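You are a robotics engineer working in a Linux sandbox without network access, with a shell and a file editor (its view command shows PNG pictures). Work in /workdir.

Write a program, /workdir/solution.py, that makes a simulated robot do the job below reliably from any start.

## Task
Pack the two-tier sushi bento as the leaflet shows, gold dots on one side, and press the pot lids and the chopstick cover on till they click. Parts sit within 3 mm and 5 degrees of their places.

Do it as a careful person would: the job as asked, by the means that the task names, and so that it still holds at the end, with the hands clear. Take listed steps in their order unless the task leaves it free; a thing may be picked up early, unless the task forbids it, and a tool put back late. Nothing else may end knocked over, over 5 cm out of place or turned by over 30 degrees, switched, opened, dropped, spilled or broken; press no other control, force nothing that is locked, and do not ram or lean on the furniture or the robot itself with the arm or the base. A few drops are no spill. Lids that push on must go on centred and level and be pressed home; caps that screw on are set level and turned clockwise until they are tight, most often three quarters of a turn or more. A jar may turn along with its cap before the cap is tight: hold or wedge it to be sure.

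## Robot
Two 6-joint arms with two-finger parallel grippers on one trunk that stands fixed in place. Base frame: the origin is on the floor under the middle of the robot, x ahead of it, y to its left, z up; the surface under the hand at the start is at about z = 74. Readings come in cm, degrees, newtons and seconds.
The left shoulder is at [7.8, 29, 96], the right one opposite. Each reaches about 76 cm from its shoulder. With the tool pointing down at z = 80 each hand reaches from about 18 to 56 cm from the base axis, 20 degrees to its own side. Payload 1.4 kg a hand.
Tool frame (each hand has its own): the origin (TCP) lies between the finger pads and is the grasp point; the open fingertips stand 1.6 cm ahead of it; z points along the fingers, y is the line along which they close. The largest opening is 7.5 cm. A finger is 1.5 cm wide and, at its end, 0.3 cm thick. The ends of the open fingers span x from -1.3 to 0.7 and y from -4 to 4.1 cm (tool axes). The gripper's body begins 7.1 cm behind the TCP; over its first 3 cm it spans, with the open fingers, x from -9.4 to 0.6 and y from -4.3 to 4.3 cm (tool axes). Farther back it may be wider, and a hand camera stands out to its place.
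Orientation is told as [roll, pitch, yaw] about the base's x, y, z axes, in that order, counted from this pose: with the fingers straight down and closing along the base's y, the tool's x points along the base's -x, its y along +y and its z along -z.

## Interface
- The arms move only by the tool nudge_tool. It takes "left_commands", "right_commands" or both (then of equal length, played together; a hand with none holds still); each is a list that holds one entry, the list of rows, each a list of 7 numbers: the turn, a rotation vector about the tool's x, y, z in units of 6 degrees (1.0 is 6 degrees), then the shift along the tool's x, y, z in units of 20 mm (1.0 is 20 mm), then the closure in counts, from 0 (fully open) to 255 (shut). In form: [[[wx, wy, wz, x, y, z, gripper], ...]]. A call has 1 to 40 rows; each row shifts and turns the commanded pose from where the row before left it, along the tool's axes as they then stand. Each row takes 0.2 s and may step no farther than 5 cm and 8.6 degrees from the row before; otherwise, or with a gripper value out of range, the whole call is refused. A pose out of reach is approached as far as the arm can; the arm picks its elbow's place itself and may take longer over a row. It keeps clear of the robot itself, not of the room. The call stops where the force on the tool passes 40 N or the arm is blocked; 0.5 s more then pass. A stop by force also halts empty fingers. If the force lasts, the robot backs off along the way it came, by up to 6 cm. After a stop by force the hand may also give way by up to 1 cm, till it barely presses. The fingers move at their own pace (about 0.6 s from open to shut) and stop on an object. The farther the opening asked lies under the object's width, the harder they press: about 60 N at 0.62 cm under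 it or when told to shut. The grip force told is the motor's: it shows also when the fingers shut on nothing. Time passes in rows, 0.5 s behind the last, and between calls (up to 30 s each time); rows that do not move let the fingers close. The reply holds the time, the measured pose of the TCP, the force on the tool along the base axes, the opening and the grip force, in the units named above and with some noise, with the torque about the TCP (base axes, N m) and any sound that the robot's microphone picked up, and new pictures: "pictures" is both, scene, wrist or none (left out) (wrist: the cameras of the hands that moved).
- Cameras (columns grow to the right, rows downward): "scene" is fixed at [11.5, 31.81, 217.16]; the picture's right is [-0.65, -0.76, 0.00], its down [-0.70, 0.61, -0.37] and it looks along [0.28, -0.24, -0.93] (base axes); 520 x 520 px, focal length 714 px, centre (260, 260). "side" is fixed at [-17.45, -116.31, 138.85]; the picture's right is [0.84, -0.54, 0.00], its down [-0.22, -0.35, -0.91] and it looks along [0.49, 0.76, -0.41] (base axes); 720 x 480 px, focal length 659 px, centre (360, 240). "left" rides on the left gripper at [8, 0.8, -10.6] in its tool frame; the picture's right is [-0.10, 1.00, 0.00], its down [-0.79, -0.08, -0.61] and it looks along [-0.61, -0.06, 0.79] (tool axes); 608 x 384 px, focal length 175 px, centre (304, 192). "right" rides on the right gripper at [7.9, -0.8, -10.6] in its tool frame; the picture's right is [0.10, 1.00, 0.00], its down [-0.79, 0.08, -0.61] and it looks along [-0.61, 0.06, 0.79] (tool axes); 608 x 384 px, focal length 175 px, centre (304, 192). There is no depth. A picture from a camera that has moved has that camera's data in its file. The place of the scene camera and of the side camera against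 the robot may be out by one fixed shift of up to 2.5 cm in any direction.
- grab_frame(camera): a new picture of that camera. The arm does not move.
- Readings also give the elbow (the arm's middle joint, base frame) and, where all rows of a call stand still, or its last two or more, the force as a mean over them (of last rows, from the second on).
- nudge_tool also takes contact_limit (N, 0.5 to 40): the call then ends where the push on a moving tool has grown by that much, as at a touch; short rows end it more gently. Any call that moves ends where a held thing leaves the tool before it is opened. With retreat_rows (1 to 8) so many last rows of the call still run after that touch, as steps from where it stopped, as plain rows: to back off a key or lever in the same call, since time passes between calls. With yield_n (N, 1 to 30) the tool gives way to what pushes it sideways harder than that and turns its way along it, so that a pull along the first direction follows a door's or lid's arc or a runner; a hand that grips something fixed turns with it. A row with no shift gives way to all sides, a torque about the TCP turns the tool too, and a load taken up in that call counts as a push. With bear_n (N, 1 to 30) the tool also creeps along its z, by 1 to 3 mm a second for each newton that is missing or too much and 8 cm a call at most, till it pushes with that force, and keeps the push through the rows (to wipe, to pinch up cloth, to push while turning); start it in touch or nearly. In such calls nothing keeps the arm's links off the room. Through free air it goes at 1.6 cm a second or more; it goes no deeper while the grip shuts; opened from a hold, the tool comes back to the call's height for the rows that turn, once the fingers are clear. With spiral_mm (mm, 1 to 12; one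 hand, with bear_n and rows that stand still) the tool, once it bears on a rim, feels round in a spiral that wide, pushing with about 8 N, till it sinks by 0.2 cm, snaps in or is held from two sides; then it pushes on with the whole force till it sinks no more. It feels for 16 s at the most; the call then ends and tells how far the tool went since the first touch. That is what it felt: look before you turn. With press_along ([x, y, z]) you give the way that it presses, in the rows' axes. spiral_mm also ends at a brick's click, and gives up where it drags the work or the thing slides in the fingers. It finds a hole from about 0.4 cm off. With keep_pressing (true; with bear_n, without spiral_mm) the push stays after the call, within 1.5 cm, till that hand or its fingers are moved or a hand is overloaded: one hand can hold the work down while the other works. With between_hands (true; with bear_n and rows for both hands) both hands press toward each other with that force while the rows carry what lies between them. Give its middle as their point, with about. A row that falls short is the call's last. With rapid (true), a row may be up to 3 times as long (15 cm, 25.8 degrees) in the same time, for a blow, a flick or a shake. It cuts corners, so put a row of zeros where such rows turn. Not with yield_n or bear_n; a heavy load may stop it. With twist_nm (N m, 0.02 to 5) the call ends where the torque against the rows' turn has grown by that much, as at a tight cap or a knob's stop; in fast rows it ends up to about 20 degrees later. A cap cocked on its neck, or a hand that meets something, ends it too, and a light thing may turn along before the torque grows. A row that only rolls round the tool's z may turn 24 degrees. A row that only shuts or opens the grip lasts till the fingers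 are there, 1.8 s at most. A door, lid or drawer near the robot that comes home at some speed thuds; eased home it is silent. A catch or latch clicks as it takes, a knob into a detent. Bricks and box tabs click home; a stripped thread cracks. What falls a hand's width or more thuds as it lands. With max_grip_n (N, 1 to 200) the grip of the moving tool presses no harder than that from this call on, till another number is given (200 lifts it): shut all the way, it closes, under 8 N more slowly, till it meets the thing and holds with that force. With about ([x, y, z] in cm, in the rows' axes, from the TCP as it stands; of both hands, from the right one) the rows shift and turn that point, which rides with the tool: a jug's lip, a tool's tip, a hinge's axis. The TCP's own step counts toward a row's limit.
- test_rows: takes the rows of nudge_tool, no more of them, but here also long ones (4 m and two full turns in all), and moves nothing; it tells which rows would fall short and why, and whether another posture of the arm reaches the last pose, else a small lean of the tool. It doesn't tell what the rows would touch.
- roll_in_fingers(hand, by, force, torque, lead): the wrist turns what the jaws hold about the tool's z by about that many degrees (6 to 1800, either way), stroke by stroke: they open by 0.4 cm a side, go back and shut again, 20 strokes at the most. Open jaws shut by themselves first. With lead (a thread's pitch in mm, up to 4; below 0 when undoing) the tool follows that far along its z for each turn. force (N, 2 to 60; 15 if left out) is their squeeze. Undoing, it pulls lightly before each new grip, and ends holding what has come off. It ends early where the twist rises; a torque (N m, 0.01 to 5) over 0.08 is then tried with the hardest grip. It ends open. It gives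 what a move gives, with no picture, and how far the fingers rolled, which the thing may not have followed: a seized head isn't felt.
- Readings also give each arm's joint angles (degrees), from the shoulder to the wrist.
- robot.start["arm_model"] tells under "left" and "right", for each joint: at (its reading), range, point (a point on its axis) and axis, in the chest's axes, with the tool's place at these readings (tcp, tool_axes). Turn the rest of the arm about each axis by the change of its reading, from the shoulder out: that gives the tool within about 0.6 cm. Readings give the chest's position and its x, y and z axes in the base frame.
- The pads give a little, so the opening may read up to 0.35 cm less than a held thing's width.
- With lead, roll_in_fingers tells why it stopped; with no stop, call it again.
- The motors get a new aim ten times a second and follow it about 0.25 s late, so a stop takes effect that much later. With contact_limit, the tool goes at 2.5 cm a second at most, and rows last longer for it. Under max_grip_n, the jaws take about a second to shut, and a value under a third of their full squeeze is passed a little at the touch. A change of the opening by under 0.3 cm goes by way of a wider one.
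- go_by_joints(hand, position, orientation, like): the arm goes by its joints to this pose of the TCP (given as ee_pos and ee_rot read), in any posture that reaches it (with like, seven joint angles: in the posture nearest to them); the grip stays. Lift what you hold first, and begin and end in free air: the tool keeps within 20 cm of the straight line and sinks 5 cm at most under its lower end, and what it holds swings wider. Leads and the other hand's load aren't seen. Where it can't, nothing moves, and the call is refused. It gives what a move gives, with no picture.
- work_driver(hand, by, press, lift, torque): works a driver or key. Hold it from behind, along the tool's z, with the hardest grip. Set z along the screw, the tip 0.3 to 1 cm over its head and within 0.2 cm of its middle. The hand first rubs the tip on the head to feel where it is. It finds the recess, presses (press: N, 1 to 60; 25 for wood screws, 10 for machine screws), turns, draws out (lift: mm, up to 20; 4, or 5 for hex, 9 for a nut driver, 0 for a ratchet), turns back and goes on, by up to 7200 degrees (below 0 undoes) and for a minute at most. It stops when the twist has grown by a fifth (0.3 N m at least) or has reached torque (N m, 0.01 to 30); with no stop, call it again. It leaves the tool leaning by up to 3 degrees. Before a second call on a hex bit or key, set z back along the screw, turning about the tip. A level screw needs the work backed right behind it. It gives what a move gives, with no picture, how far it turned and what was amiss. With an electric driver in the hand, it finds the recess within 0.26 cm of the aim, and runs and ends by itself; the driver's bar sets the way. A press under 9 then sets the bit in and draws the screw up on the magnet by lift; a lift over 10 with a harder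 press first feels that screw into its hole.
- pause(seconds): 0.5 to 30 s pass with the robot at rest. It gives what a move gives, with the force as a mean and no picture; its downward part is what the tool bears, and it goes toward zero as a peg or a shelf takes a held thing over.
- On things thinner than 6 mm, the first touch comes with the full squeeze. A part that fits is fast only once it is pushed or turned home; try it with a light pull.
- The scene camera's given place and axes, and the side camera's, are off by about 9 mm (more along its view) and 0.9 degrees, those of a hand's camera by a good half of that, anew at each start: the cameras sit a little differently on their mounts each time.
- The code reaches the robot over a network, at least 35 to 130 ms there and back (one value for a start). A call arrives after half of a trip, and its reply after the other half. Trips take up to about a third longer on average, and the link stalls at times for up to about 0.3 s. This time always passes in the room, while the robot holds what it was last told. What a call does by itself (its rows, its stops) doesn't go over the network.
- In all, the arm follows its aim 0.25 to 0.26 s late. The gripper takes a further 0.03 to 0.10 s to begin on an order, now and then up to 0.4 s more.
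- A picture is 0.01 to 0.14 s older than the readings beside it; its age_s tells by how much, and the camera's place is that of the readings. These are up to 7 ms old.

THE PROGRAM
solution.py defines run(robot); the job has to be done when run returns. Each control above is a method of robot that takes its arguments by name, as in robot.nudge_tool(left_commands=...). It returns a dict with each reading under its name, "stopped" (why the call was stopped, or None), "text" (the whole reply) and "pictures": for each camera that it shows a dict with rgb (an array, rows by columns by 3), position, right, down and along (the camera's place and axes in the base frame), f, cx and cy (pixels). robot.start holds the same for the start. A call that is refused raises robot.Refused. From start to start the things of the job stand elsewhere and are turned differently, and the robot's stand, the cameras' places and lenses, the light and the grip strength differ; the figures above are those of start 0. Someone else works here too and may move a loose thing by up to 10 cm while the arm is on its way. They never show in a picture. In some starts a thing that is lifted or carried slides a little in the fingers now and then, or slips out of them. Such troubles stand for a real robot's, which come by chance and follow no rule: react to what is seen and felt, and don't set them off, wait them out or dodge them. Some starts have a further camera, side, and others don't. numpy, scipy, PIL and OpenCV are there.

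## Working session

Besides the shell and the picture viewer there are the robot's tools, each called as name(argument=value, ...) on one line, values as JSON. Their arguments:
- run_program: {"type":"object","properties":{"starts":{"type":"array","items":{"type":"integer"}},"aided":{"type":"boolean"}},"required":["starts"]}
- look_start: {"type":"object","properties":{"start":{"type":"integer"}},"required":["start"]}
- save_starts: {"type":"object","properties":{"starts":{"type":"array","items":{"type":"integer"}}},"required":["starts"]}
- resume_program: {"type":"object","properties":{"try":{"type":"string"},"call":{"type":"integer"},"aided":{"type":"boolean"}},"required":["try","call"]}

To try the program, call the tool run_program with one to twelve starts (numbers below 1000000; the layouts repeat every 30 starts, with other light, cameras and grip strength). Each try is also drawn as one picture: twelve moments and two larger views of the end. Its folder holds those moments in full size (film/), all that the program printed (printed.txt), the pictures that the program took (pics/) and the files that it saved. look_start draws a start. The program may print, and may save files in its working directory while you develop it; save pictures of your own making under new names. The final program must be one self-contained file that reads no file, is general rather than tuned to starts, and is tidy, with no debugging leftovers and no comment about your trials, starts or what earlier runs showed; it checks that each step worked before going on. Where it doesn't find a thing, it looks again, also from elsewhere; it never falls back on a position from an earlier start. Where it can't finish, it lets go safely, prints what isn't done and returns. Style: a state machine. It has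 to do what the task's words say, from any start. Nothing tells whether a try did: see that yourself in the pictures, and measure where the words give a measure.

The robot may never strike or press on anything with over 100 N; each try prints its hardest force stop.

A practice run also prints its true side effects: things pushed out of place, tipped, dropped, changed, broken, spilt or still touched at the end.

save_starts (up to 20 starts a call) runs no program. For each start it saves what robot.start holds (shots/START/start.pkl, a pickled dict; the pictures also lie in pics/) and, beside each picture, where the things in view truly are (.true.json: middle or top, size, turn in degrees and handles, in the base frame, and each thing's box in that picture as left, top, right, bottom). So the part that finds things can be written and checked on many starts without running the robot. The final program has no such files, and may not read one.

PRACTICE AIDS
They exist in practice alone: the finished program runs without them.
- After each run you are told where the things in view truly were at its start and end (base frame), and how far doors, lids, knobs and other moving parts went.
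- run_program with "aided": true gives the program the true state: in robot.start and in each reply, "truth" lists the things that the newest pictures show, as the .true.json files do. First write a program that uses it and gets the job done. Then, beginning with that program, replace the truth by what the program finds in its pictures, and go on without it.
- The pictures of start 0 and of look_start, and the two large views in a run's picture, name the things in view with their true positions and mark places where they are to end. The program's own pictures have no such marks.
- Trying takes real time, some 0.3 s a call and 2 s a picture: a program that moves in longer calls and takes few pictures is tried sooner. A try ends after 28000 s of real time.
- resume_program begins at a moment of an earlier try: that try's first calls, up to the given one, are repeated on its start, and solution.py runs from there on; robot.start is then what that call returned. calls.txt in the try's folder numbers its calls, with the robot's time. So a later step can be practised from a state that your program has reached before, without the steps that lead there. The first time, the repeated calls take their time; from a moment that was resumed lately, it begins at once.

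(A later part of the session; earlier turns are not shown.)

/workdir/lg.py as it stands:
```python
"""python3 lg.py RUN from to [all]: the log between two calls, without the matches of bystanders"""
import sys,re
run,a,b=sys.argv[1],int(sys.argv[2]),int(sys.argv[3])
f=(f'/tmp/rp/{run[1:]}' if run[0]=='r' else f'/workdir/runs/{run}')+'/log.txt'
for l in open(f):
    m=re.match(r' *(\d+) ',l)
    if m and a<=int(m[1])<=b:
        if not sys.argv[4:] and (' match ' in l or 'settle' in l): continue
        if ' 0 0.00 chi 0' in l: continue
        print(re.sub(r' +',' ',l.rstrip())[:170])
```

run_program(starts=[112,113,114,115,116,117,118,119,120,121,122,124])

```text
start 112: the program ran to its end; ended at 2403 s after 1466 calls; force stops 0; side effects: none; picture: runs/038_start112/film.png
truly, at the start (base frame, cm): black bento tier middle [41.0, -10.5, 76.1], turned -93.0 degrees; red bento tier middle [51.9, -33.8, 76.4], turned -98.0 degrees; bento divider middle [25.6, 25.3, 75.9], turned -101.0 degrees; bento divider middle [28.7, 24.7, 75.9], turned -101.0 degrees; bento divider middle [31.9, 24.1, 75.9], turned -101.0 degrees; carrot maki middle [59.8, 8.1, 75.3], turned -122.0 degrees; carrot maki middle [64.4, 32.8, 75.3], turned -94.0 degrees; avocado maki middle [41.6, 38.4, 75.3], turned -164.0 degrees; avocado maki middle [38.6, 18.8, 75.3], turned 111.0 degrees; cabbage maki middle [40.7, 4.6, 75.7], turned 13.0 degrees; cabbage maki middle [55.7, 17.7, 75.9], turned -146.0 degrees; rice paper roll middle [49.0, 7.5, 76.1], turned -90.0 degrees; rice ball middle [28.0, 10.3, 75.6], turned 50.0 degrees; peanut sauce pot middle [28.1, -61.7, 75.1], turned 180.0 degrees; chilli sauce pot middle [37.7, -59.5, 75.1], turned 135.0 degrees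; bento lid middle [35.1, -38.3, 75.2], turned -93.0 degrees
truly, at the end (base frame, cm): black bento tier middle [41.1, -10.6, 76.1], turned -93.0 degrees; red bento tier middle [41.1, -10.6, 80.0], turned -93.0 degrees; bento divider middle [41.0, -13.7, 80.1], turned 177.0 degrees; bento divider middle [41.4, -7.4, 75.9], turned 176.0 degrees; bento divider middle [40.9, -13.8, 75.9], turned 177.0 degrees; carrot maki middle [44.3, -4.1, 75.7], turned -172.0 degrees; carrot maki middle [38.7, -4.1, 75.7], turned -125.0 degrees; cabbage maki middle [43.6, -17.1, 75.7], turned 22.0 degrees; cabbage maki middle [37.8, -16.9, 75.7], turned -129.0 degrees; rice paper roll middle [41.4, -4.5, 80.1], turned -93.0 degrees; rice ball middle [41.2, -10.1, 79.9], turned -94.0 degrees; peanut sauce pot middle [37.9, -17.0, 79.7], turned -47.0 degrees; chilli sauce pot middle [43.6, -17.2, 79.7], turned -94.0 degrees; bento lid middle [41.0, -10.7, 83.0], turned 87.0 degrees; short chopstick middle [40.0, -10.6, 83.7], turned -93.0 degrees; short chopstick middle [42.3, -10.8, 83.7], turned -93.0 degrees

start 113: the program ran to its end; ended at 2950 s after 1836 calls; force stops 0; side effects: none; picture: runs/038_start113/film.png
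truly, at the start (base frame, cm): black bento tier middle [42.8, -11.0, 76.1], turned -80.0 degrees; red bento tier middle [52.0, -34.0, 76.4], turned -90.0 degrees; bento divider middle [27.6, 29.5, 75.9], turned -89.0 degrees; bento divider middle [30.8, 29.5, 75.9], turned -89.0 degrees; bento divider middle [34.0, 29.6, 75.9], turned -89.0 degrees; carrot maki middle [23.7, 13.8, 75.3], turned 117.0 degrees; carrot maki middle [65.2, 35.2, 75.3], turned 10.0 degrees; avocado maki middle [48.9, 21.7, 75.9], turned 94.0 degrees; avocado maki middle [63.3, 15.3, 75.3], turned 149.0 degrees; cabbage maki middle [59.3, 27.4, 75.7], turned -103.0 degrees; cabbage maki middle [45.3, 37.9, 75.3], turned -98.0 degrees; rice paper roll middle [46.6, 13.9, 76.1], turned -92.0 degrees; rice ball middle [37.1, 12.0, 75.6], turned -170.0 degrees; peanut sauce pot middle [30.0, -59.1, 75.1], turned -19.0 degrees; chilli sauce pot middle [40.0, -43.7, 75.1], turned 70.0 degrees; bento lid middle [32.1, -31.8, 75.2], turned -4.0 degrees
truly, at the end (base frame, cm): black bento tier middle [42.9, -11.0, 76.1], turned -80.0 degrees; red bento tier middle [43.0, -10.9, 80.0], turned -80.0 degrees; bento divider middle [43.6, -14.0, 80.1], turned -170.0 degrees; bento divider middle [42.3, -7.8, 75.9], turned -170.0 degrees; bento divider middle [43.6, -14.1, 75.9], turned -170.0 degrees; carrot maki middle [44.6, -4.2, 75.7], turned 111.0 degrees; carrot maki middle [39.1, -5.2, 75.7], turned -71.0 degrees; avocado maki middle [40.1, -11.5, 75.7], turned 36.0 degrees; avocado maki middle [45.9, -10.4, 75.7], turned -53.0 degrees; cabbage maki middle [46.9, -16.9, 75.7], turned -105.0 degrees; cabbage maki middle [41.3, -17.9, 75.7], turned -125.0 degrees; rice paper roll middle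 [41.9, -4.6, 80.1], turned -80.0 degrees; rice ball middle [42.9, -10.4, 79.9], turned -80.0 degrees; peanut sauce pot middle [41.3, -17.7, 79.7], turned 126.0 degrees; chilli sauce pot middle [47.0, -16.7, 79.7], turned -174.0 degrees; bento lid middle [43.0, -10.9, 83.0], turned 100.0 degrees

start 114: the program ran to its end; ended at 3515 s after 2238 calls; force stops 0; side effects: none; picture: runs/038_start114/film.png
truly, at the start (base frame, cm): black bento tier middle [46.6, -32.4, 76.1], turned -90.0 degrees; red bento tier middle [63.6, -62.3, 76.4], turned -11.0 degrees; bento divider middle [38.7, 2.3, 75.9], turned -84.0 degrees; bento divider middle [41.9, 2.6, 75.9], turned -84.0 degrees; bento divider middle [45.0, 2.9, 75.9], turned -84.0 degrees; carrot maki middle [66.2, -3.1, 75.7], turned 154.0 degrees; carrot maki middle [31.9, -2.5, 75.3], turned 36.0 degrees; avocado maki middle [38.8, 18.2, 75.3], turned -5.0 degrees; avocado maki middle [41.6, -12.7, 75.6], turned 81.0 degrees; cabbage maki middle [58.3, 9.0, 75.9], turned -92.0 degrees; cabbage maki middle [30.4, 7.7, 75.3], turned -96.0 degrees; rice paper roll middle [67.0, 7.3, 75.9], turned -42.0 degrees; rice ball middle [54.9, -0.4, 75.9], turned 155.0 degrees; peanut sauce pot middle [29.2, -43.5, 75.1], turned 138.0 degrees; chilli sauce pot middle [48.2, -72.1, 75.1], turned -108.0 degrees; bento lid middle [41.4, -56.4, 75.2], turned -82.0 degrees
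truly, at the end (base frame, cm): black bento tier middle [46.5, -32.5, 76.1], turned -91.0 degrees; red bento tier middle [46.5, -32.5, 80.0], turned -92.0 degrees; bento divider middle [46.5, -29.3, 75.9], turned 179.0 degrees; bento divider middle [46.4, -35.7, 80.1], turned 178.0 degrees; bento divider middle [46.5, -35.7, 75.9], turned 179.0 degrees; carrot maki middle [49.5, -26.1, 75.7], turned -141.0 degrees; carrot maki middle [43.8, -25.9, 75.7], turned -84.0 degrees; avocado maki middle [43.7, -32.6, 75.7], turned -8.0 degrees; avocado maki middle [49.3, -32.4, 75.7], turned -24.0 degrees; cabbage maki middle [49.1, -38.8, 75.7], turned 129.0 degrees; cabbage maki middle [43.6, -39.0, 75.7], turned 115.0 degrees; rice paper roll middle [46.7, -26.2, 80.1], turned -91.0 degrees; rice ball middle [46.6, -31.8, 79.9], turned -93.0 degrees; peanut sauce pot middle [43.5, -38.9, 79.7], turned 78.0 degrees; chilli sauce pot middle [49.1, -39.1, 79.7], turned -153.0 degrees; bento lid middle [46.5, -32.6, 83.0], turned -92.0 degrees

start 115: the program ran to its end; ended at 3027 s after 1757 calls; force stops 0; side effects: none; picture: runs/038_start115/film.png
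truly, at the start (base frame, cm): black bento tier middle [48.3, -10.8, 76.1], turned -102.0 degrees; red bento tier middle [55.1, -37.6, 76.4], turned -93.0 degrees; bento divider middle [30.4, 25.1, 75.9], turned -90.0 degrees; bento divider middle [33.6, 25.0, 75.9], turned -90.0 degrees; bento divider middle [36.8, 25.0, 75.9], turned -90.0 degrees; carrot maki middle [29.4, 13.3, 75.3], turned 70.0 degrees; carrot maki middle [40.9, 14.9, 75.8], turned 72.0 degrees; avocado maki middle [57.9, 40.3, 75.3], turned -56.0 degrees; avocado maki middle [64.5, 12.5, 75.3], turned -30.0 degrees; cabbage maki middle [51.5, 42.0, 75.3], turned -104.0 degrees; cabbage maki middle [44.8, 21.3, 75.8], turned -75.0 degrees; rice paper roll middle [48.6, 7.0, 76.1], turned 157.0 degrees; rice ball middle [30.8, 3.3, 75.3], turned -112.0 degrees; peanut sauce pot middle [38.2, -50.0, 75.1], turned -113.0 degrees; chilli sauce pot middle [56.6, -56.4, 75.1], turned 120.0 degrees; bento lid middle [39.5, -34.0, 75.2], turned -90.0 degrees
truly, at the end (base frame, cm): black bento tier middle [48.2, -10.8, 76.1], turned -101.0 degrees; red bento tier middle [48.3, -10.8, 80.0], turned -101.0 degrees; bento divider middle [47.8, -13.9, 80.1], turned 169.0 degrees; bento divider middle [48.8, -7.6, 75.9], turned -12.0 degrees; bento divider middle [47.6, -13.9, 75.9], turned 169.0 degrees; carrot maki middle [46.9, -3.9, 75.7], turned 87.0 degrees; carrot maki middle [52.4, -4.9, 75.7], turned 76.0 degrees; avocado maki middle [45.4, -10.3, 75.7], turned -169.0 degrees; avocado maki middle [51.0, -11.4, 75.7], turned -20.0 degrees; cabbage maki middle [44.2, -16.7, 75.7], turned -145.0 degrees; cabbage maki middle [49.6, -17.7, 75.7], turned -54.0 degrees; rice paper roll middle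 [49.5, -4.5, 80.1], turned 78.0 degrees; rice ball middle [48.4, -10.2, 79.9], turned -102.0 degrees; peanut sauce pot middle [44.3, -16.5, 79.7], turned -7.0 degrees; chilli sauce pot middle [49.7, -17.7, 79.7], turned -147.0 degrees; bento lid middle [48.3, -10.8, 83.0], turned 79.0 degrees

start 116: the program ran to its end; ended at 2916 s after 1838 calls; force stops 0; side effects: none; picture: runs/038_start116/film.png
truly, at the start (base frame, cm): black bento tier middle [48.0, -30.1, 76.1], turned -87.0 degrees; red bento tier middle [62.6, -64.6, 76.4], turned 180.0 degrees; bento divider middle [33.9, 4.2, 75.9], turned -58.0 degrees; bento divider middle [36.6, 6.0, 75.9], turned -58.0 degrees; bento divider middle [39.3, 7.7, 75.9], turned -58.0 degrees; carrot maki middle [38.5, -9.1, 75.8], turned -178.0 degrees; carrot maki middle [69.3, -3.6, 75.3], turned -167.0 degrees; avocado maki middle [44.6, -7.7, 75.6], turned 94.0 degrees; avocado maki middle [44.6, -15.5, 75.7], turned -82.0 degrees; cabbage maki middle [52.6, 15.3, 75.3], turned 95.0 degrees; cabbage maki middle [32.7, -6.3, 75.6], turned -35.0 degrees; rice paper roll middle [59.3, -13.0, 76.1], turned 112.0 degrees; rice ball middle [48.3, 5.6, 75.9], turned -147.0 degrees; peanut sauce pot middle [33.1, -74.8, 75.1], turned 173.0 degrees; chilli sauce pot middle [50.4, -51.4, 75.1], turned -74.0 degrees; bento lid middle [38.2, -58.3, 75.2], turned -86.0 degrees
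truly, at the end (base frame, cm): black bento tier middle [48.7, -30.1, 76.1], turned -85.0 degrees; red bento tier middle [48.7, -30.1, 80.0], turned -85.0 degrees; bento divider middle [49.0, -33.3, 75.9], turned -175.0 degrees; bento divider middle [48.5, -26.9, 75.9], turned -175.0 degrees; bento divider middle [49.1, -33.4, 80.1], turned -175.0 degrees; carrot maki middle [50.8, -23.6, 75.7], turned -116.0 degrees; carrot maki middle [45.2, -24.0, 75.7], turned -73.0 degrees; avocado maki middle [45.7, -30.2, 75.7], turned -55.0 degrees; avocado maki middle [51.5, -29.8, 75.7], turned 151.0 degrees; cabbage maki middle [46.5, -36.8, 75.7], turned -75.0 degrees; cabbage maki middle [52.0, -36.2, 75.7], turned -39.0 degrees; rice paper roll middle [48.3, -23.9, 80.1], turned 95.0 degrees; rice ball middle [48.6, -29.5, 79.9], turned -85.0 degrees; peanut sauce pot middle [46.5, -36.9, 79.7], turned 152.0 degrees; chilli sauce pot middle [52.1, -36.5, 79.7], turned -142.0 degrees; bento lid middle [48.9, -30.2, 83.0], turned -85.0 degrees

start 117: the program ran to its end; ended at 3309 s after 1787 calls; force stops 0; side effects: none; picture: runs/038_start117/film.png
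truly, at the start (base frame, cm): black bento tier middle [37.9, -15.6, 76.1], turned -84.0 degrees; red bento tier middle [47.0, -40.2, 76.4], turned -88.0 degrees; bento divider middle [19.5, 24.6, 75.9], turned -81.0 degrees; bento divider middle [22.6, 25.1, 75.9], turned -81.0 degrees; bento divider middle [25.8, 25.6, 75.9], turned -81.0 degrees; carrot maki middle [61.9, 15.9, 75.3], turned -98.0 degrees; carrot maki middle [53.1, 4.5, 75.6], turned 121.0 degrees; avocado maki middle [41.8, 31.9, 75.3], turned 180.0 degrees; avocado maki middle [48.6, 16.3, 75.9], turned 146.0 degrees; cabbage maki middle [32.7, 3.4, 75.8], turned 80.0 degrees; cabbage maki middle [21.8, -2.0, 75.3], turned 21.0 degrees; rice paper roll middle [43.6, 5.5, 76.1], turned 10.0 degrees; rice ball middle [24.9, 6.6, 75.7], turned 153.0 degrees; peanut sauce pot middle [52.7, -60.1, 75.1], turned 16.0 degrees; chilli sauce pot middle [24.1, -68.4, 75.1], turned 77.0 degrees; bento lid middle [28.4, -39.8, 75.2], turned -88.0 degrees
truly, at the end (base frame, cm): black bento tier middle [34.4, -15.8, 76.1], turned -73.0 degrees; red bento tier middle [34.4, -15.8, 80.0], turned -73.0 degrees; bento divider middle [35.4, -18.9, 80.1], turned -163.0 degrees; bento divider middle [33.4, -12.7, 75.9], turned -163.0 degrees; bento divider middle [35.4, -18.8, 75.9], turned -163.0 degrees; carrot maki middle [29.8, -10.4, 75.7], turned -170.0 degrees; carrot maki middle [35.2, -8.6, 75.7], turned 96.0 degrees; avocado maki middle [31.9, -16.6, 75.7], turned 106.0 degrees; avocado maki middle [37.1, -14.8, 75.7], turned 113.0 degrees; cabbage maki middle [38.9, -21.0, 75.7], turned -36.0 degrees; cabbage maki middle [33.7, -22.9, 75.7], turned 71.0 degrees; rice paper roll middle [32.5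, -9.9, 80.1], turned 107.0 degrees; rice ball middle [34.1, -15.3, 79.9], turned -74.0 degrees; peanut sauce pot middle [33.5, -22.8, 79.7], turned -26.0 degrees; chilli sauce pot middle [38.9, -21.1, 79.7], turned -117.0 degrees; bento lid middle [34.5, -15.8, 83.0], turned 107.0 degrees
Not done: chopstick, chopstick, chopstick cover
Because the chopstick is out of reach

start 118: the program ran to its end; ended at 3086 s after 1714 calls; force stops 0; side effects: none; picture: runs/038_start118/film.png
truly, at the start (base frame, cm): black bento tier middle [48.9, -10.2, 76.1], turned -91.0 degrees; red bento tier middle [59.5, -34.2, 76.4], turned -83.0 degrees; bento divider middle [33.3, 28.2, 75.9], turned -60.0 degrees; bento divider middle [36.1, 29.8, 75.9], turned -60.0 degrees; bento divider middle [38.8, 31.4, 75.9], turned -60.0 degrees; carrot maki middle [54.3, 38.4, 75.3], turned 29.0 degrees; carrot maki middle [52.0, 5.4, 75.9], turned 118.0 degrees; avocado maki middle [68.8, 13.8, 75.3], turned -126.0 degrees; avocado maki middle [50.2, 18.6, 75.9], turned -144.0 degrees; cabbage maki middle [60.1, 3.7, 75.7], turned 117.0 degrees; cabbage maki middle [54.7, 30.6, 75.9], turned -74.0 degrees; rice paper roll middle [63.2, 21.9, 75.5], turned 180.0 degrees; rice ball middle [39.2, 7.5, 75.8], turned -110.0 degrees; peanut sauce pot middle [29.5, -58.2, 75.1], turned -70.0 degrees; chilli sauce pot middle [35.8, -50.9, 75.1], turned -77.0 degrees; bento lid middle [40.5, -33.3, 75.2], turned -96.0 degrees
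truly, at the end (base frame, cm): black bento tier middle [48.8, -10.1, 76.1], turned -91.0 degrees; red bento tier middle [48.7, -10.1, 80.0], turned -91.0 degrees; bento divider middle [48.7, -13.4, 75.9], turned -1.0 degrees; bento divider middle [48.7, -6.9, 75.9], turned -1.0 degrees; bento divider middle [48.7, -13.3, 80.1], turned -1.0 degrees; carrot maki middle [46.2, -3.6, 75.7], turned -88.0 degrees; carrot maki middle [51.7, -3.8, 75.7], turned 167.0 degrees; avocado maki middle [45.9, -10.1, 75.7], turned -126.0 degrees; avocado maki middle [51.7, -10.2, 75.7], turned -136.0 degrees; cabbage maki middle [51.5, -16.7, 75.7], turned 172.0 degrees; cabbage maki middle [45.9, -16.6, 75.7], turned -89.0 degrees; rice paper roll middle [48.8, -3.8, 80.1], turned 88.0 degrees; rice ball middle [48.7, -9.5, 79.9], turned -90.0 degrees; peanut sauce pot middle [45.8, -16.5, 79.7], turned 47.0 degrees; chilli sauce pot middle [51.4, -16.6, 79.7], turned 27.0 degrees; bento lid middle [48.8, -10.0, 83.0], turned -91.0 degrees

start 119: the program ran to its end; ended at 2566 s after 1616 calls; force stops 0; side effects: none; picture: runs/038_start119/film.png
truly, at the start (base frame, cm): black bento tier middle [47.5, -20.0, 76.1], turned -90.0 degrees; red bento tier middle [56.9, -42.4, 76.4], turned 85.0 degrees; bento divider middle [32.5, 19.2, 75.9], turned -111.0 degrees; bento divider middle [35.5, 18.1, 75.9], turned -111.0 degrees; bento divider middle [38.5, 17.0, 75.9], turned -111.0 degrees; carrot maki middle [47.4, 10.5, 75.9], turned -31.0 degrees; carrot maki middle [42.3, -0.2, 75.6], turned 118.0 degrees; avocado maki middle [43.2, 27.1, 75.3], turned -145.0 degrees; avocado maki middle [66.5, 14.0, 75.3], turned 104.0 degrees; cabbage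 maki middle [28.6, -2.1, 75.3], turned 170.0 degrees; cabbage maki middle [65.9, 25.1, 75.3], turned 107.0 degrees; rice paper roll middle [61.9, -2.3, 76.1], turned 88.0 degrees; rice ball middle [51.2, -3.9, 75.9], turned 8.0 degrees; peanut sauce pot middle [30.7, -58.1, 75.1], turned -101.0 degrees; chilli sauce pot middle [47.3, -68.1, 75.1], turned 34.0 degrees; bento lid middle [40.7, -42.4, 75.2], turned -91.0 degrees
truly, at the end (base frame, cm): black bento tier middle [47.6, -20.0, 76.1], turned -90.0 degrees; red bento tier middle [47.6, -19.9, 80.0], turned -90.0 degrees; bento divider middle [47.7, -23.0, 80.1], turned 180.0 degrees; carrot maki middle [44.7, -13.6, 75.7], turned 16.0 degrees; carrot maki middle [50.3, -13.6, 75.7], turned -161.0 degrees; avocado maki middle [44.8, -20.1, 75.7], turned -135.0 degrees; avocado maki middle [50.4, -20.1, 75.7], turned -32.0 degrees; cabbage maki middle [50.4, -26.6, 75.7], turned -144.0 degrees; cabbage maki middle [44.8, -26.5, 75.7], turned 115.0 degrees; rice paper roll middle [47.6, -13.6, 80.1], turned 90.0 degrees; rice ball middle [47.6, -19.3, 79.9], turned -90.0 degrees; peanut sauce pot middle [44.7, -26.5, 79.7], turned 33.0 degrees; chilli sauce pot middle [50.4, -26.3, 79.7], turned 152.0 degrees; bento lid middle [47.6, -19.9, 83.0], turned 89.0 degrees; short chopstick middle [46.6, -19.8, 83.7], turned -91.0 degrees; short chopstick middle [48.9, -19.9, 83.7], turned -91.0 degrees

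start 120: the program ran to its end; ended at 3714 s after 2303 calls; force stops 0; side effects: none; picture: runs/038_start120/film.png
truly, at the start (base frame, cm): black bento tier middle [50.7, -9.5, 76.1], turned -85.0 degrees; red bento tier middle [61.1, -32.9, 76.4], turned -90.0 degrees; bento divider middle [39.4, 24.3, 75.9], turned -81.0 degrees; bento divider middle [42.6, 24.8, 75.9], turned -81.0 degrees; bento divider middle [45.7, 25.3, 75.9], turned -81.0 degrees; carrot maki middle [36.9, 11.5, 75.7], turned 100.0 degrees; carrot maki middle [57.5, 40.9, 75.3], turned 12.0 degrees; avocado maki middle [68.9, 4.6, 75.8], turned -159.0 degrees; avocado maki middle [56.5, 11.7, 75.9], turned 31.0 degrees; cabbage maki middle [60.4, 5.1, 75.9], turned 78.0 degrees; cabbage maki middle [43.2, 40.2, 75.3], turned 171.0 degrees; rice paper roll middle [65.9, 12.6, 76.1], turned -65.0 degrees; rice ball middle [46.1, 9.1, 75.7], turned 106.0 degrees; peanut sauce pot middle [34.2, -35.3, 75.1], turned 86.0 degrees; chilli sauce pot middle [65.1, -51.9, 75.1], turned -126.0 degrees; bento lid middle [44.7, -31.7, 75.2], turned -90.0 degrees
truly, at the end (base frame, cm): black bento tier middle [51.0, -9.4, 76.1], turned -85.0 degrees; red bento tier middle [51.0, -9.4, 80.0], turned -85.0 degrees; bento divider middle [51.4, -12.5, 80.1], turned -176.0 degrees; bento divider middle [51.4, -12.7, 75.9], turned 5.0 degrees; bento divider middle [50.8, -6.2, 75.9], turned 5.0 degrees; carrot maki middle [53.2, -2.9, 75.7], turned 98.0 degrees; carrot maki middle [47.7, -3.3, 75.7], turned -84.0 degrees; avocado maki middle [53.7, -9.2, 75.7], turned -96.0 degrees; avocado maki middle [48.3, -9.5, 75.7], turned -42.0 degrees; cabbage maki middle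 [54.5, -15.5, 75.7], turned 49.0 degrees; cabbage maki middle [48.9, -16.3, 75.7], turned -88.0 degrees; rice paper roll middle [50.4, -3.1, 80.1], turned -86.0 degrees; rice ball middle [51.0, -8.8, 79.9], turned -85.0 degrees; peanut sauce pot middle [48.8, -16.0, 79.7], turned -176.0 degrees; chilli sauce pot middle [54.4, -15.6, 79.7], turned -31.0 degrees; bento lid middle [51.1, -9.4, 83.0], turned 95.0 degrees

start 121: the program ran to its end; ended at 3557 s after 1988 calls; force stops 0; side effects: none; picture: runs/038_start121/film.png
truly, at the start (base frame, cm): black bento tier middle [52.4, -19.8, 76.1], turned -87.0 degrees; red bento tier middle [61.4, -43.2, 76.4], turned -88.0 degrees; bento divider middle [38.0, 20.6, 75.9], turned -90.0 degrees; bento divider middle [41.2, 20.6, 75.9], turned -90.0 degrees; bento divider middle [44.4, 20.6, 75.9], turned -90.0 degrees; carrot maki middle [77.8, 9.6, 75.3], turned 16.0 degrees; carrot maki middle [55.6, 31.5, 75.3], turned -49.0 degrees; avocado maki middle [50.1, 4.1, 75.8], turned 178.0 degrees; avocado maki middle [60.7, 9.3, 75.9], turned 47.0 degrees; cabbage maki middle [69.5, 29.2, 75.3], turned -71.0 degrees; cabbage maki middle [73.2, 15.5, 75.3], turned 90.0 degrees; rice paper roll middle [40.9, 8.6, 75.5], turned 89.0 degrees; rice ball middle [38.9, -4.3, 75.8], turned 166.0 degrees; peanut sauce pot middle [34.0, -59.0, 75.1], turned 57.0 degrees; chilli sauce pot middle [44.1, -62.6, 75.1], turned -35.0 degrees; bento lid middle [42.8, -43.0, 75.2], turned -92.0 degrees
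truly, at the end (base frame, cm): black bento tier middle [51.7, -19.8, 76.1], turned -88.0 degrees; red bento tier middle [51.7, -19.7, 80.0], turned -88.0 degrees; bento divider middle [51.8, -23.0, 80.1], turned -178.0 degrees; bento divider middle [51.6, -16.6, 75.9], turned -178.0 degrees; bento divider middle [51.9, -23.0, 75.9], turned -178.0 degrees; carrot maki middle [54.2, -13.3, 75.7], turned -24.0 degrees; carrot maki middle [48.7, -13.5, 75.7], turned -29.0 degrees; avocado maki middle [54.4, -19.6, 75.7], turned 19.0 degrees; avocado maki middle [48.9, -20.0, 75.7], turned 56.0 degrees; cabbage maki middle [49.1, -26.5, 75.7], turned -62.0 degrees; cabbage maki middle [54.8, -26.2, 75.7], turned 101.0 degrees; rice paper roll middle [51.4, -13.3, 80.1], turned 92.0 degrees; rice ball middle [51.6, -19.2, 79.9], turned -89.0 degrees; peanut sauce pot middle [49.2, -26.3, 79.7], turned 179.0 degrees; chilli sauce pot middle [54.8, -26.1, 79.7], turned 87.0 degrees; bento lid middle [51.7, -19.8, 83.0], turned 91.0 degrees

start 122: the program ran to its end; ended at 3267 s after 1826 calls; force stops 0; side effects: none; picture: runs/038_start122/film.png
truly, at the start (base frame, cm): black bento tier middle [52.9, -24.9, 76.1], turned -90.0 degrees; red bento tier middle [64.2, -48.0, 76.4], turned -84.0 degrees; bento divider middle [37.3, 12.8, 75.9], turned -103.0 degrees; bento divider middle [40.4, 12.1, 75.9], turned -103.0 degrees; bento divider middle [43.6, 11.4, 75.9], turned -103.0 degrees; carrot maki middle [51.2, -10.4, 75.9], turned 5.0 degrees; carrot maki middle [59.1, -8.1, 75.9], turned 33.0 degrees; avocado maki middle [53.5, 21.6, 75.3], turned 156.0 degrees; avocado maki middle [74.1, 17.7, 75.3], turned 60.0 degrees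; cabbage maki middle [53.0, 13.2, 75.9], turned 27.0 degrees; cabbage maki middle [69.6, -1.1, 75.3], turned -3.0 degrees; rice paper roll middle [48.5, -1.4, 75.8], turned 56.0 degrees; rice ball middle [36.2, -5.4, 75.6], turned 49.0 degrees; peanut sauce pot middle [39.1, -73.0, 75.1], turned -47.0 degrees; chilli sauce pot middle [60.7, -69.8, 75.1], turned 101.0 degrees; bento lid middle [41.9, -49.9, 75.2], turned -172.0 degrees
truly, at the end (base frame, cm): black bento tier middle [53.2, -24.8, 76.1], turned -90.0 degrees; red bento tier middle [53.3, -24.8, 80.0], turned -90.0 degrees; bento divider middle [53.4, -28.0, 80.1], turned -179.0 degrees; bento divider middle [53.3, -21.6, 75.9], turned 180.0 degrees; bento divider middle [53.2, -28.0, 75.9], turned -180.0 degrees; carrot maki middle [56.0, -18.2, 75.7], turned 66.0 degrees; carrot maki middle [50.4, -18.5, 75.7], turned 93.0 degrees; avocado maki middle [56.0, -24.7, 75.7], turned 8.0 degrees; avocado maki middle [50.5, -24.9, 75.7], turned 92.0 degrees; cabbage maki middle [50.5, -31.3, 75.7], turned 69.0 degrees; cabbage maki middle [56.2, -31.2, 75.7], turned 87.0 degrees; rice paper roll middle [53.2, -18.5, 80.1], turned 90.0 degrees; rice ball middle [53.2, -24.2, 79.9], turned -89.0 degrees; peanut sauce pot middle [50.7, -31.3, 79.7], turned -78.0 degrees; chilli sauce pot middle [56.2, -31.4, 79.7], turned 43.0 degrees; bento lid middle [53.4, -24.7, 83.0], turned -90.0 degrees

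start 124: the program ran to its end; ended at 3574 s after 2106 calls; force stops 0; side effects: none; picture: runs/038_start124/film.png
truly, at the start (base frame, cm): black bento tier middle [46.9, -15.0, 76.1], turned -92.0 degrees; red bento tier middle [56.8, -37.8, 76.4], turned -82.0 degrees; bento divider middle [35.5, 21.1, 75.9], turned -120.0 degrees; bento divider middle [38.3, 19.6, 75.9], turned -120.0 degrees; bento divider middle [41.1, 18.0, 75.9], turned -120.0 degrees; carrot maki middle [52.1, 5.9, 75.9], turned -3.0 degrees; carrot maki middle [45.6, 1.4, 75.7], turned -110.0 degrees; avocado maki middle [62.8, 18.9, 75.7], turned 55.0 degrees; avocado maki middle [29.3, 1.0, 75.3], turned 157.0 degrees; cabbage maki middle [49.9, 15.8, 75.9], turned 92.0 degrees; cabbage maki middle [42.5, 31.7, 75.3], turned 145.0 degrees; rice paper roll middle [63.2, 5.0, 75.8], turned -26.0 degrees; rice ball middle [49.5, 22.7, 75.9], turned -78.0 degrees; peanut sauce pot middle [58.4, -53.4, 75.1], turned -78.0 degrees; chilli sauce pot middle [32.1, -54.3, 75.1], turned -137.0 degrees; bento lid middle [39.0, -37.6, 75.2], turned -86.0 degrees
truly, at the end (base frame, cm): black bento tier middle [41.7, -10.8, 76.1], turned -102.0 degrees; red bento tier middle [41.6, -10.7, 80.0], turned -102.0 degrees; bento divider middle [41.0, -13.8, 80.1], turned 168.0 degrees; bento divider middle [42.3, -7.7, 75.9], turned 167.0 degrees; bento divider middle [40.9, -13.9, 75.9], turned 168.0 degrees; carrot maki middle [40.3, -3.9, 75.7], turned -96.0 degrees; carrot maki middle [45.7, -5.1, 75.7], turned -91.0 degrees; avocado maki middle [38.9, -10.4, 75.7], turned 60.0 degrees; avocado maki middle [44.4, -11.5, 75.7], turned -176.0 degrees; cabbage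 maki middle [43.0, -17.7, 75.7], turned 106.0 degrees; cabbage maki middle [37.5, -16.6, 75.7], turned 125.0 degrees; rice paper roll middle [42.8, -4.5, 80.1], turned 78.0 degrees; rice ball middle [41.6, -10.2, 79.9], turned -103.0 degrees; peanut sauce pot middle [37.6, -16.5, 79.7], turned 32.0 degrees; chilli sauce pot middle [43.1, -17.6, 79.7], turned -16.0 degrees; bento lid middle [41.5, -10.6, 83.0], turned 78.0 degrees
Not done: chopstick cover
Because the lid is not where it was
```

```bash
cd /workdir; cat st.py; python st.py 038 | cut -c1-330; cat fin.py
```

```text
import sys,glob,re
for d in sorted(glob.glob('/workdir/runs/%s*'%sys.argv[1]),key=lambda d:int(d.split('start')[1])):
    out=[]
    for l in open(d+'/log.txt'):
        c,_,l=l.strip().partition(' ')
        if l.startswith('move'): w=l.split(' [')[0].split(); out.append('%s:%s%s'%(c,w[1][:4]+('' if w[2] in('left','right') else w[2][:2]),'>'if w[-1]=='None' else '')+('L' if ' left ' in l else ''))
        elif l.startswith('TROUBLE'): out.append('[%s %s]'%(c,l[8:]))
        elif l.startswith('REPLY'): out.append('{%s %s}'%(c,l[6:][:int(sys.argv[2]) if sys.argv[2:] else 60]))
        elif l.startswith('  seated?') and out: out[-1]+='.'
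        elif l.startswith('Traceback'): out.append('CRASH')
        elif l.startswith('real time'): out.append('END %s %.0fs'%(c,float(l.split()[2])))
    print(d.split('_')[1],' '.join(out))
start112 49:divi. 116:diviL. 190:carrmaL. 245:carrma. 299:carrma>L 352:carrma. 402:avocmaL. 478:avocmaL. 545:cabbma. 612:cabbma>L 648:cabbma. 720:redti. 777:divi. 837:chilpo. 882:peanpo. 929:potli {966 None [] {'heard': 'snap'}}. 978:potli {1016 None [] {'heard': 'snap'}}. 1029:ricepaL. 1096:ricebaL. [1184 the right hand is held
start113 51:diviL... 162:diviL. 221:carrmaL. 290:carrmaL. 376:carrma. 429:carrmaL. 505:carrmaL. 558:avocmaL. 612:avocma. 679:avocma. 751:avocma>L 789:avocma. 855:avocmaL. 940:cabbma>L 980:cabbma. 1046:cabbma>L 1089:cabbma. 1161:redti. 1212:divi. 1285:chilpo. 1335:peanpo. 1387:potli {1418 None [] {'heard': 'snap'}}. 1430:potli {1
start114 49:divi. 121:divi. 197:carrma> 243:carrma. 315:carrma. 390:carrma. 448:avocma. 512:avocma>L [517 the avocado maki is not where it was] 524:avocma>L 560:avocma. 621:avocma. 683:cabbma>L 720:cabbma. 787:cabbma. 861:cabbma. 915:cabbma. 990:redti.. 1064:redti. 1120:divi. 1193:chilpo> 1233:chilpo......... 1427:peanpo. 1477:p
start115 49:diviL [51 the divider is not where it was] 55:divi. 132:diviL [134 the divider is not where it was] 138:diviL. 208:carrma. 269:carrma. 333:carrma. 403:carrma. 454:carrma. 506:avocma>L 547:avocma. 612:avocmaL. 674:avocma. 728:cabbma>L 770:cabbma. 835:cabbma>L 874:cabbma. 930:cabbma. 989:cabbma. 1067:redti. 1121:divi. 
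start116 49:divi.......... [178 the divider does not go in]. 237:divi. 303:carrma. 388:carrma> 427:carrma. 494:avocma. 555:avocma. 625:cabbma. 706:cabbma> 745:cabbma. 834:cabbma>L 870:cabbma. 937:redti. 988:divi. 1053:chilpo.. 1104:peanpo. 1151:potli {1183 None [] {'heard': 'snap'}}. 1198:potli> 1249:potli {1279 None [] {'heard'
start117 [24 the black tier has been moved] [79 the divider is not where it was] 83:divi. 151:diviL.......... [252 the divider does not go in]. 315:carrmaL. 382:carrmaL. 450:carrmaL. 508:carrmaL. 562:carrmaL. 628:carrmaL. 690:avocmaL. 747:avocmaL. 803:cabbma. 881:cabbma> 936:cabbma. 1001:redti. 1054:divi> 1117:divi.. 1203:chilpo
start118 49:diviL. 118:diviL. 189:carrma. 254:carrmaL. 308:carrma. 376:avocma>L 419:avocma. 494:avocma>L 534:avocma. 592:cabbma> 635:cabbma. 700:cabbma>L 738:cabbma. 814:redti. 864:diviL. 942:chilpo. 992:peanpo. 1043:potli {1074 None [] {'heard': 'snap'}}. 1085:potli {1126 None [] {'heard': 'snap'}}. 1141:ricepa>L 1188:ricepaL. 
start119 49:divi. 119:divi. 189:carrma. 246:carrma. 309:carrma. 365:avocma>L 401:avocma. 467:avocma. 521:avocma>L 559:avocma. 622:cabbma. 684:cabbma>L 724:cabbma. 799:redti.. 864:divi. 929:chilpo. 983:peanpo. 1032:potli {1061 None [] {'heard': 'snap'}}. 1076:potli> 1114:potli {1148 None [] {'heard': 'snap'}}. 1164:ricepa> 1207:r
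start120 49:diviL.. 135:diviL. 201:carrma. 265:carrmaL. 346:carrma. 415:avocma>L [487 there is no room to set the avocado maki down] 508:avocma>L {534 stopped in row 11 (left hand): the held thing left the tool;} [534 the left arm stopped: stopped in row 11 (left hand): the held thing left the tool; the commanded pose is now the
start121 49:divi. 130:divi. 280:carrma>L {317 stopped in row 12 (left hand): the held thing left the tool;} [317 the left arm stopped: stopped in row 12 (left hand): the held thing left the tool; the commanded pose is now the measured one] 322:carrma> 368:carrma. 429:carrma. 492:carrma>L 535:carrma. 608:avocma. 685:avocma. 743:a
start122 49:divi. 119:divi. 185:carrma. 243:carrma. 298:carrma. 360:avocma>L 404:avocma. 469:avocma> 514:avocma. 587:avocma>L 627:avocma. 698:cabbma>L [700 the cabbage maki is not where it was] 710:cabbma> 755:cabbma. 818:cabbma>L 856:cabbma. 923:redti. 975:divi. 1044:chilpo> 1090:chilpo. 1144:peanpo. 1188:potli {1222 None [] {'
start124 49:divi. 114:divi. 186:carrma. 258:carrma. 319:carrmaL. 378:carrma. 445:avocma. 511:avocma>L 565:avocma. 622:cabbma>L 661:cabbma. 722:cabbma>L 758:cabbma. 837:redti. 899:divi. 962:chilpo. 1009:peanpo> 1044:peanpo. 1101:potli {1133 None [] {'heard': 'snap'}}. 1146:potli {1180 None [] {'heard': 'snap'}}. 1196:ricepa>L {12
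"""last known true offsets (mm, deg) of the placed parts from their seats"""
import sys,glob,pickle,numpy as np
S={'carrot maki':('black',[(-6.5,2.8),(-6.5,-2.8)]),'avocado maki':('black',[(0,2.8),(0,-2.8)]),'cabbage maki':('black',[(6.5,2.8),(6.5,-2.8)]),
 'rice paper roll':('red',[(-6.3,0)]),'rice ball':('red',[(-.6,0)]),'chilli sauce pot':('red',[(6.5,2.8)]),'peanut sauce pot':('red',[(6.5,-2.8)])}
ALL={}
for d in sorted(glob.glob('/workdir/runs/%s*'%sys.argv[1]),key=lambda d:int(d.split('start')[1])):
    R=pickle.load(open(d+'/replies.pkl','rb')); last={}; ch=None
    for n,a,o in R:
        T=o.get('truth'); 
        if not T or not o['pictures']: continue
        T=T['things'] if isinstance(T,dict) else T
        for t in T:
            if t['name'] in S:
                h=[x for x in T if x['name']==S[t['name']][0]+' bento tier']
                if not h: continue
                h=h[0]; y=np.radians(h['yaw']); v=np.array(t['centre'])-h['centre']; p=np.array([np.cos(y)*v[0]+np.sin(y)*v[1],-np.sin(y)*v[0]+np.cos(y)*v[1]])
                for k,s in enumerate(S[t['name']][1]):
                    if np.hypot(*(p-s))<1.5 and abs(v[2])<1: last.setdefault((t['name'],k),[]).append((*(p-s),(t['yaw']-h['yaw']+90)%180-90,t['tilt'],o['call']))
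    out=[]
    for (n,k),v in sorted(last.items()):
        v=np.array(v[-1:]).mean(0); e=np.hypot(*v[:2])*10; ALL.setdefault(n.split()[-1],[]).append(v[:3])
        out.append('%s %.1f%s%s'%(n.split()[-1 if 'rice' in n else 0][:4],e,'/%d'%v[2] if 'rice' in n else '','!' if e>2.6 or ('rice' in n and abs(v[2])>4) else ''))
    print(d.split('_')[1],' '.join(out))
for n,v in ALL.items(): v=np.array(v); print(n,len(v),'mean',v.mean(0).round(2),'sd',v.std(0).round(2),'pct',np.percentile(np.hypot(v[:,0],v[:,1]),[50,90,100]).round(2))
```

```bash
cd /workdir && ls runs/038_start117 | grep -v -E "^s[0-9]+.jpg|^k[0-9]"; ls runs/038_start117/film; for s in 117 124; do grep -E "TROUBLE|REPLY" runs/038_start$s/log.txt | cut -c1-130; echo; done; for d in runs/038_*; do echo $d $(grep -c "snap'" $d/log.txt) $(grep -c TROUBLE $d/log.txt) $(grep -c "thud" $d/log.txt); done
```

```text
calls.txt
events.pkl
film
film.png
log.txt
pics
printed.txt
replies.pkl
solution.py
00_0s.png
01_132s.png
02_327s.png
03_743s.png
04_1120s.png
05_1794s.png
06_2107s.png
07_2751s.png
08_2973s.png
09_3139s.png
10_3219s.png
11_3309s.png
  24 TROUBLE the black tier has been moved
  79 TROUBLE the divider is not where it was
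 252 TROUBLE the divider does not go in
1335 REPLY None [] {'heard': 'snap'}
1387 REPLY None [] {'heard': 'snap'}
1703 TROUBLE the chopstick has not come along
1737 TROUBLE the chopstick is out of reach
1744 TROUBLE the chopstick is out of reach
1751 TROUBLE the chopstick is out of reach
1758 TROUBLE the chopstick is out of reach
1765 TROUBLE the chopstick is out of reach
1772 TROUBLE the chopstick is out of reach
1779 TROUBLE the chopstick is out of reach
1786 TROUBLE the chopstick is out of reach

1133 REPLY None [] {'heard': 'snap'}
1180 REPLY None [] {'heard': 'snap'}
1280 REPLY stopped in row 5 (left hand): the held thing left the tool; the commanded pose is now the measured one [] {'stopped in 
1280 TROUBLE the left arm stopped: stopped in row 5 (left hand): the held thing left the tool; the commanded pose is now the measu
1752 TROUBLE the lid is not where it was
1797 TROUBLE the lid is not where it was
1836 TROUBLE the lid is not where it was
1878 TROUBLE the lid is not where it was
1921 TROUBLE the lid is not where it was
1962 TROUBLE the lid is not where it was
2007 TROUBLE the lid is not where it was
2044 TROUBLE the lid is not where it was
2086 TROUBLE the lid is not where it was

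runs/038_start112 3 2 0
runs/038_start113 3 0 0
runs/038_start114 3 2 0
runs/038_start115 3 3 0
runs/038_start116 3 1 0
runs/038_start117 2 12 0
runs/038_start118 3 1 0
runs/038_start119 3 0 0
runs/038_start120 3 2 0
runs/038_start121 3 3 1
runs/038_start122 3 5 0
runs/038_start124 2 10 0
```

```bash
cd /workdir && python lg.py 038_start117 1660 1745 | cut -c1-170 | head -90
```

```text
1662 rise [0.14 0.11 1.11]
1663 rise [0.05 0.05 2.03]
1664 STATE CHECK 20 lid real 1879
1664 route 0.3 0 2
1665 swing right 19 [26.6 30.68 71.51 78.71 -0.29 -0.4 ] lead [-0.01 -0.15 -0.01]
1666 snap 317 ['red tier', 'lid'] [None, True]
1666 CHECK lid [ 0. 0.12 -0.11 0.17 0.04 0.2 ]
1666 flat [-0. 0.12] 0.12 0.3
1666 STATE CHOOSE 20 lid real 1883
1666 STATE LOCATE 20 chopstick real 1883
1666 route 0.3 0 0
1667 swing right 11 [ 33.19 9.55 100.75 71. -0.19 -0.49] lead [-0.12 -0.12 0.14]
1668 ends 0 0.1 1.04 2.11 1.53/2.28
1668 snap 318 ['chopstick'] [True]
1668 STATE PLAN 20 chopstick real 1887
1668 route 0.3 0 0
1669 swing right 25 [-84.14 -20.33 105.96 84.48 -0.48 -0.45] lead [-0.15 -0.18 0.33]
1669 route 0.3 0 0
1670 swing left 23 [-85.1 -20.55 104.66 85.29 -0.26 0.19] lead [ 0.12 -0.01 -0.3 ]
1671 move chopstick right 13.8 None [ 1.46 -0. 1.69 75.68 -0. 162.29]
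1671 STATE APPROACH 20 chopstick real 1978
1671 route 0.3 0 0
1672 swing left 23 [ 0.5 -24.83 64.8 80.74 -0.73 -0.25] lead [ 0.14 -0.03 0.18]
1672 route 0.3 0 2
1673 swing right 34 [ 4.35 -6.44 133.88 50.3 51.47 86.96] lead [-0.04 0. 0.11]
1674 ends 0 -0.2 0.65 0.66 0.66/1.18
1674 snap 319 ['chopstick'] [True]
1676 descend 8.46 aside 0.14 held 0.07 -0.03 [-0.1, -0.9, 0.7]
1677 descend 7.89 aside 0.15 held 0.16 0.02 [0.9, 0.3, -0.2]
1678 descend 7.24 aside 0.09 held 0.10 -0.03 [0.5, 0.5, -0.3]
1679 descend 6.66 aside 0.03 held 0.05 0.04 [0.2, 0.2, 0.9]
1680 descend 5.99 aside 0.15 held 0.15 -0.05 [-1.1, 1.6, 0.9]
1681 descend 5.52 aside 0.27 held 0.26 0.13 [-0.3, 0.5, 0.1]
1682 descend 4.76 aside 0.10 held 0.20 -0.04 [0.3, -0.5, 0.2]
1683 descend 4.22 aside 0.09 held 0.10 0.06 [0.5, 0.4, 0.1]
1684 descend 3.61 aside 0.15 held 0.05 0.06 [0.7, -0.1, 0.4]
1685 descend 2.96 aside 0.11 held 0.12 -0.06 [-1.3, 0.3, 0.2]
1686 descend 2.36 aside 0.24 held 0.24 -0.03 [0.7, -0.4, -0.4]
1687 descend 1.74 aside 0.24 held 0.23 -0.03 [0.0, 0.1, -0.1]
1688 descend 1.22 aside 0.18 held 0.19 0.07 [0.7, 0.6, 1.5]
1689 descend 0.86 aside 0.04 held 0.17 0.02 [-0.5, 1.1, 0.7]
1690 ends 0 -0.2 1.02 1.83 1.06/1.42
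1690 snap 320 ['chopstick'] [True]
1693 descend 0.68 aside 0.20 held 0.18 0.12 [-0.3, 0.4, 0.7]
1694 descend 0.08 aside 0.17 held 0.05 0.13 [0.4, -0.3, 0.5]
1694 STATE GRASP 20 chopstick real 2007
1695 ends 0 -0.4 0.29 1.01 0.47/0.75
1695 snap 321 ['chopstick'] [True]
1700 width 0.54 0.6 22.2 [-0.09 -0.17 -0.09 0.27 -0.02 -0.66]
1701 rise [ 0.05 -0. 0.66]
1702 rise [0.06 0.05 2.02]
1703 snap 322 ['chopstick'] [False]
1703 TROUBLE the chopstick has not come along
1703 STATE RECOVER 20 chopstick real 2016
1703 STATE PUT_BACK 20 chopstick real 2016
1704 route 0.3 0 0
1705 swing right 9 [ 6.5 -7.37 133.99 48.32 50.52 83.05] lead [-0.04 -0.18 0.13]
1706 descend 8.77 aside 0.04 held 0.04 -0.07 [0.8, 0.4, 0.4]
1707 descend 8.24 aside 0.07 held 0.07 -0.03 [-0.1, -0.1, -0.4]
1708 descend 7.74 aside 0.06 held 0.07 -0.01 [-0.8, 0.8, 1.1]
1709 descend 7.24 aside 0.13 held 0.11 -0.01 [0.1, -0.3, 0.4]
1710 descend 6.73 aside 0.06 held 0.07 -0.02 [-1.2, 0.3, -0.2]
1711 descend 6.20 aside 0.09 held 0.09 -0.04 [0.3, 0.4, 0.4]
1712 descend 5.75 aside 0.02 held 0.02 0.05 [-0.2, 0.6, -0.3]
1713 descend 5.24 aside 0.03 held 0.03 0.03 [-0.2, 1.1, 0.6]
1714 descend 4.77 aside 0.02 held 0.03 0.04 [0.7, 0.1, 0.2]
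1715 descend 4.17 aside 0.10 held 0.10 -0.09 [-0.4, -0.6, 0.3]
1716 descend 3.67 aside 0.05 held 0.06 0.02 [1.0, -0.4, 0.2]
1717 descend 3.32 aside 0.08 held 0.08 0.15 [0.1, 0.5, 1.3]
1718 descend 2.77 aside 0.02 held 0.08 0.11 [-0.6, 0.9, -0.2]
1719 descend 2.31 aside 0.03 held 0.03 0.04 [0.3, 0.0, -0.3]
1720 descend 1.68 aside 0.05 held 0.05 -0.13 [-0.8, 1.1, 0.2]
1721 descend 1.21 aside 0.07 held 0.08 0.03 [-0.3, 0.0, 0.1]
1722 descend 0.59 aside 0.20 held 0.17 -0.10 [-0.7, 0.9, 0.0]
1723 descend 0.10 aside 0.02 held 0.03 -0.01 [-1.2, -0.3, -0.8]
1724 descend -0.06 aside 0.11 held 0.11 0.34 [-0.5, -0.6, 4.2]
1725 descend -0.13 aside 0.30 held 0.41 0.76 [-0.9, -1.5, 7.3]
1729 rise [ 0.04 -0. 0.87]
1730 rise [0.06 0.04 1.96]
1731 STATE LOCATE 20 chopstick real 2043
1732 route 0.3 0 7
1733 swing right 23 [ 36.6 8.4 101.44 70.46 -0.1 -0.5 ] lead [ 0.01 -0.22 0.18]
1734 ends 0 0.0 0.86 2.02 1.40/2.26
1734 snap 323 ['chopstick'] [True]
1734 STATE PLAN 20 chopstick real 2048
1734 route 0.3 0 0
1735 swing right 26 [-84.63 -20.48 106.07 84.51 -0.36 -0.36] lead [-0.02 -0.23 0.34]
1735 route 0.3 0 0
1736 swing left 23 [-85.31 -20.65 105. 84.94 -0.57 0.69] lead [ 0.31 0.02 -0.18]
1737 STATE DRAW_NEARER 20 chopstick real 2110
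```

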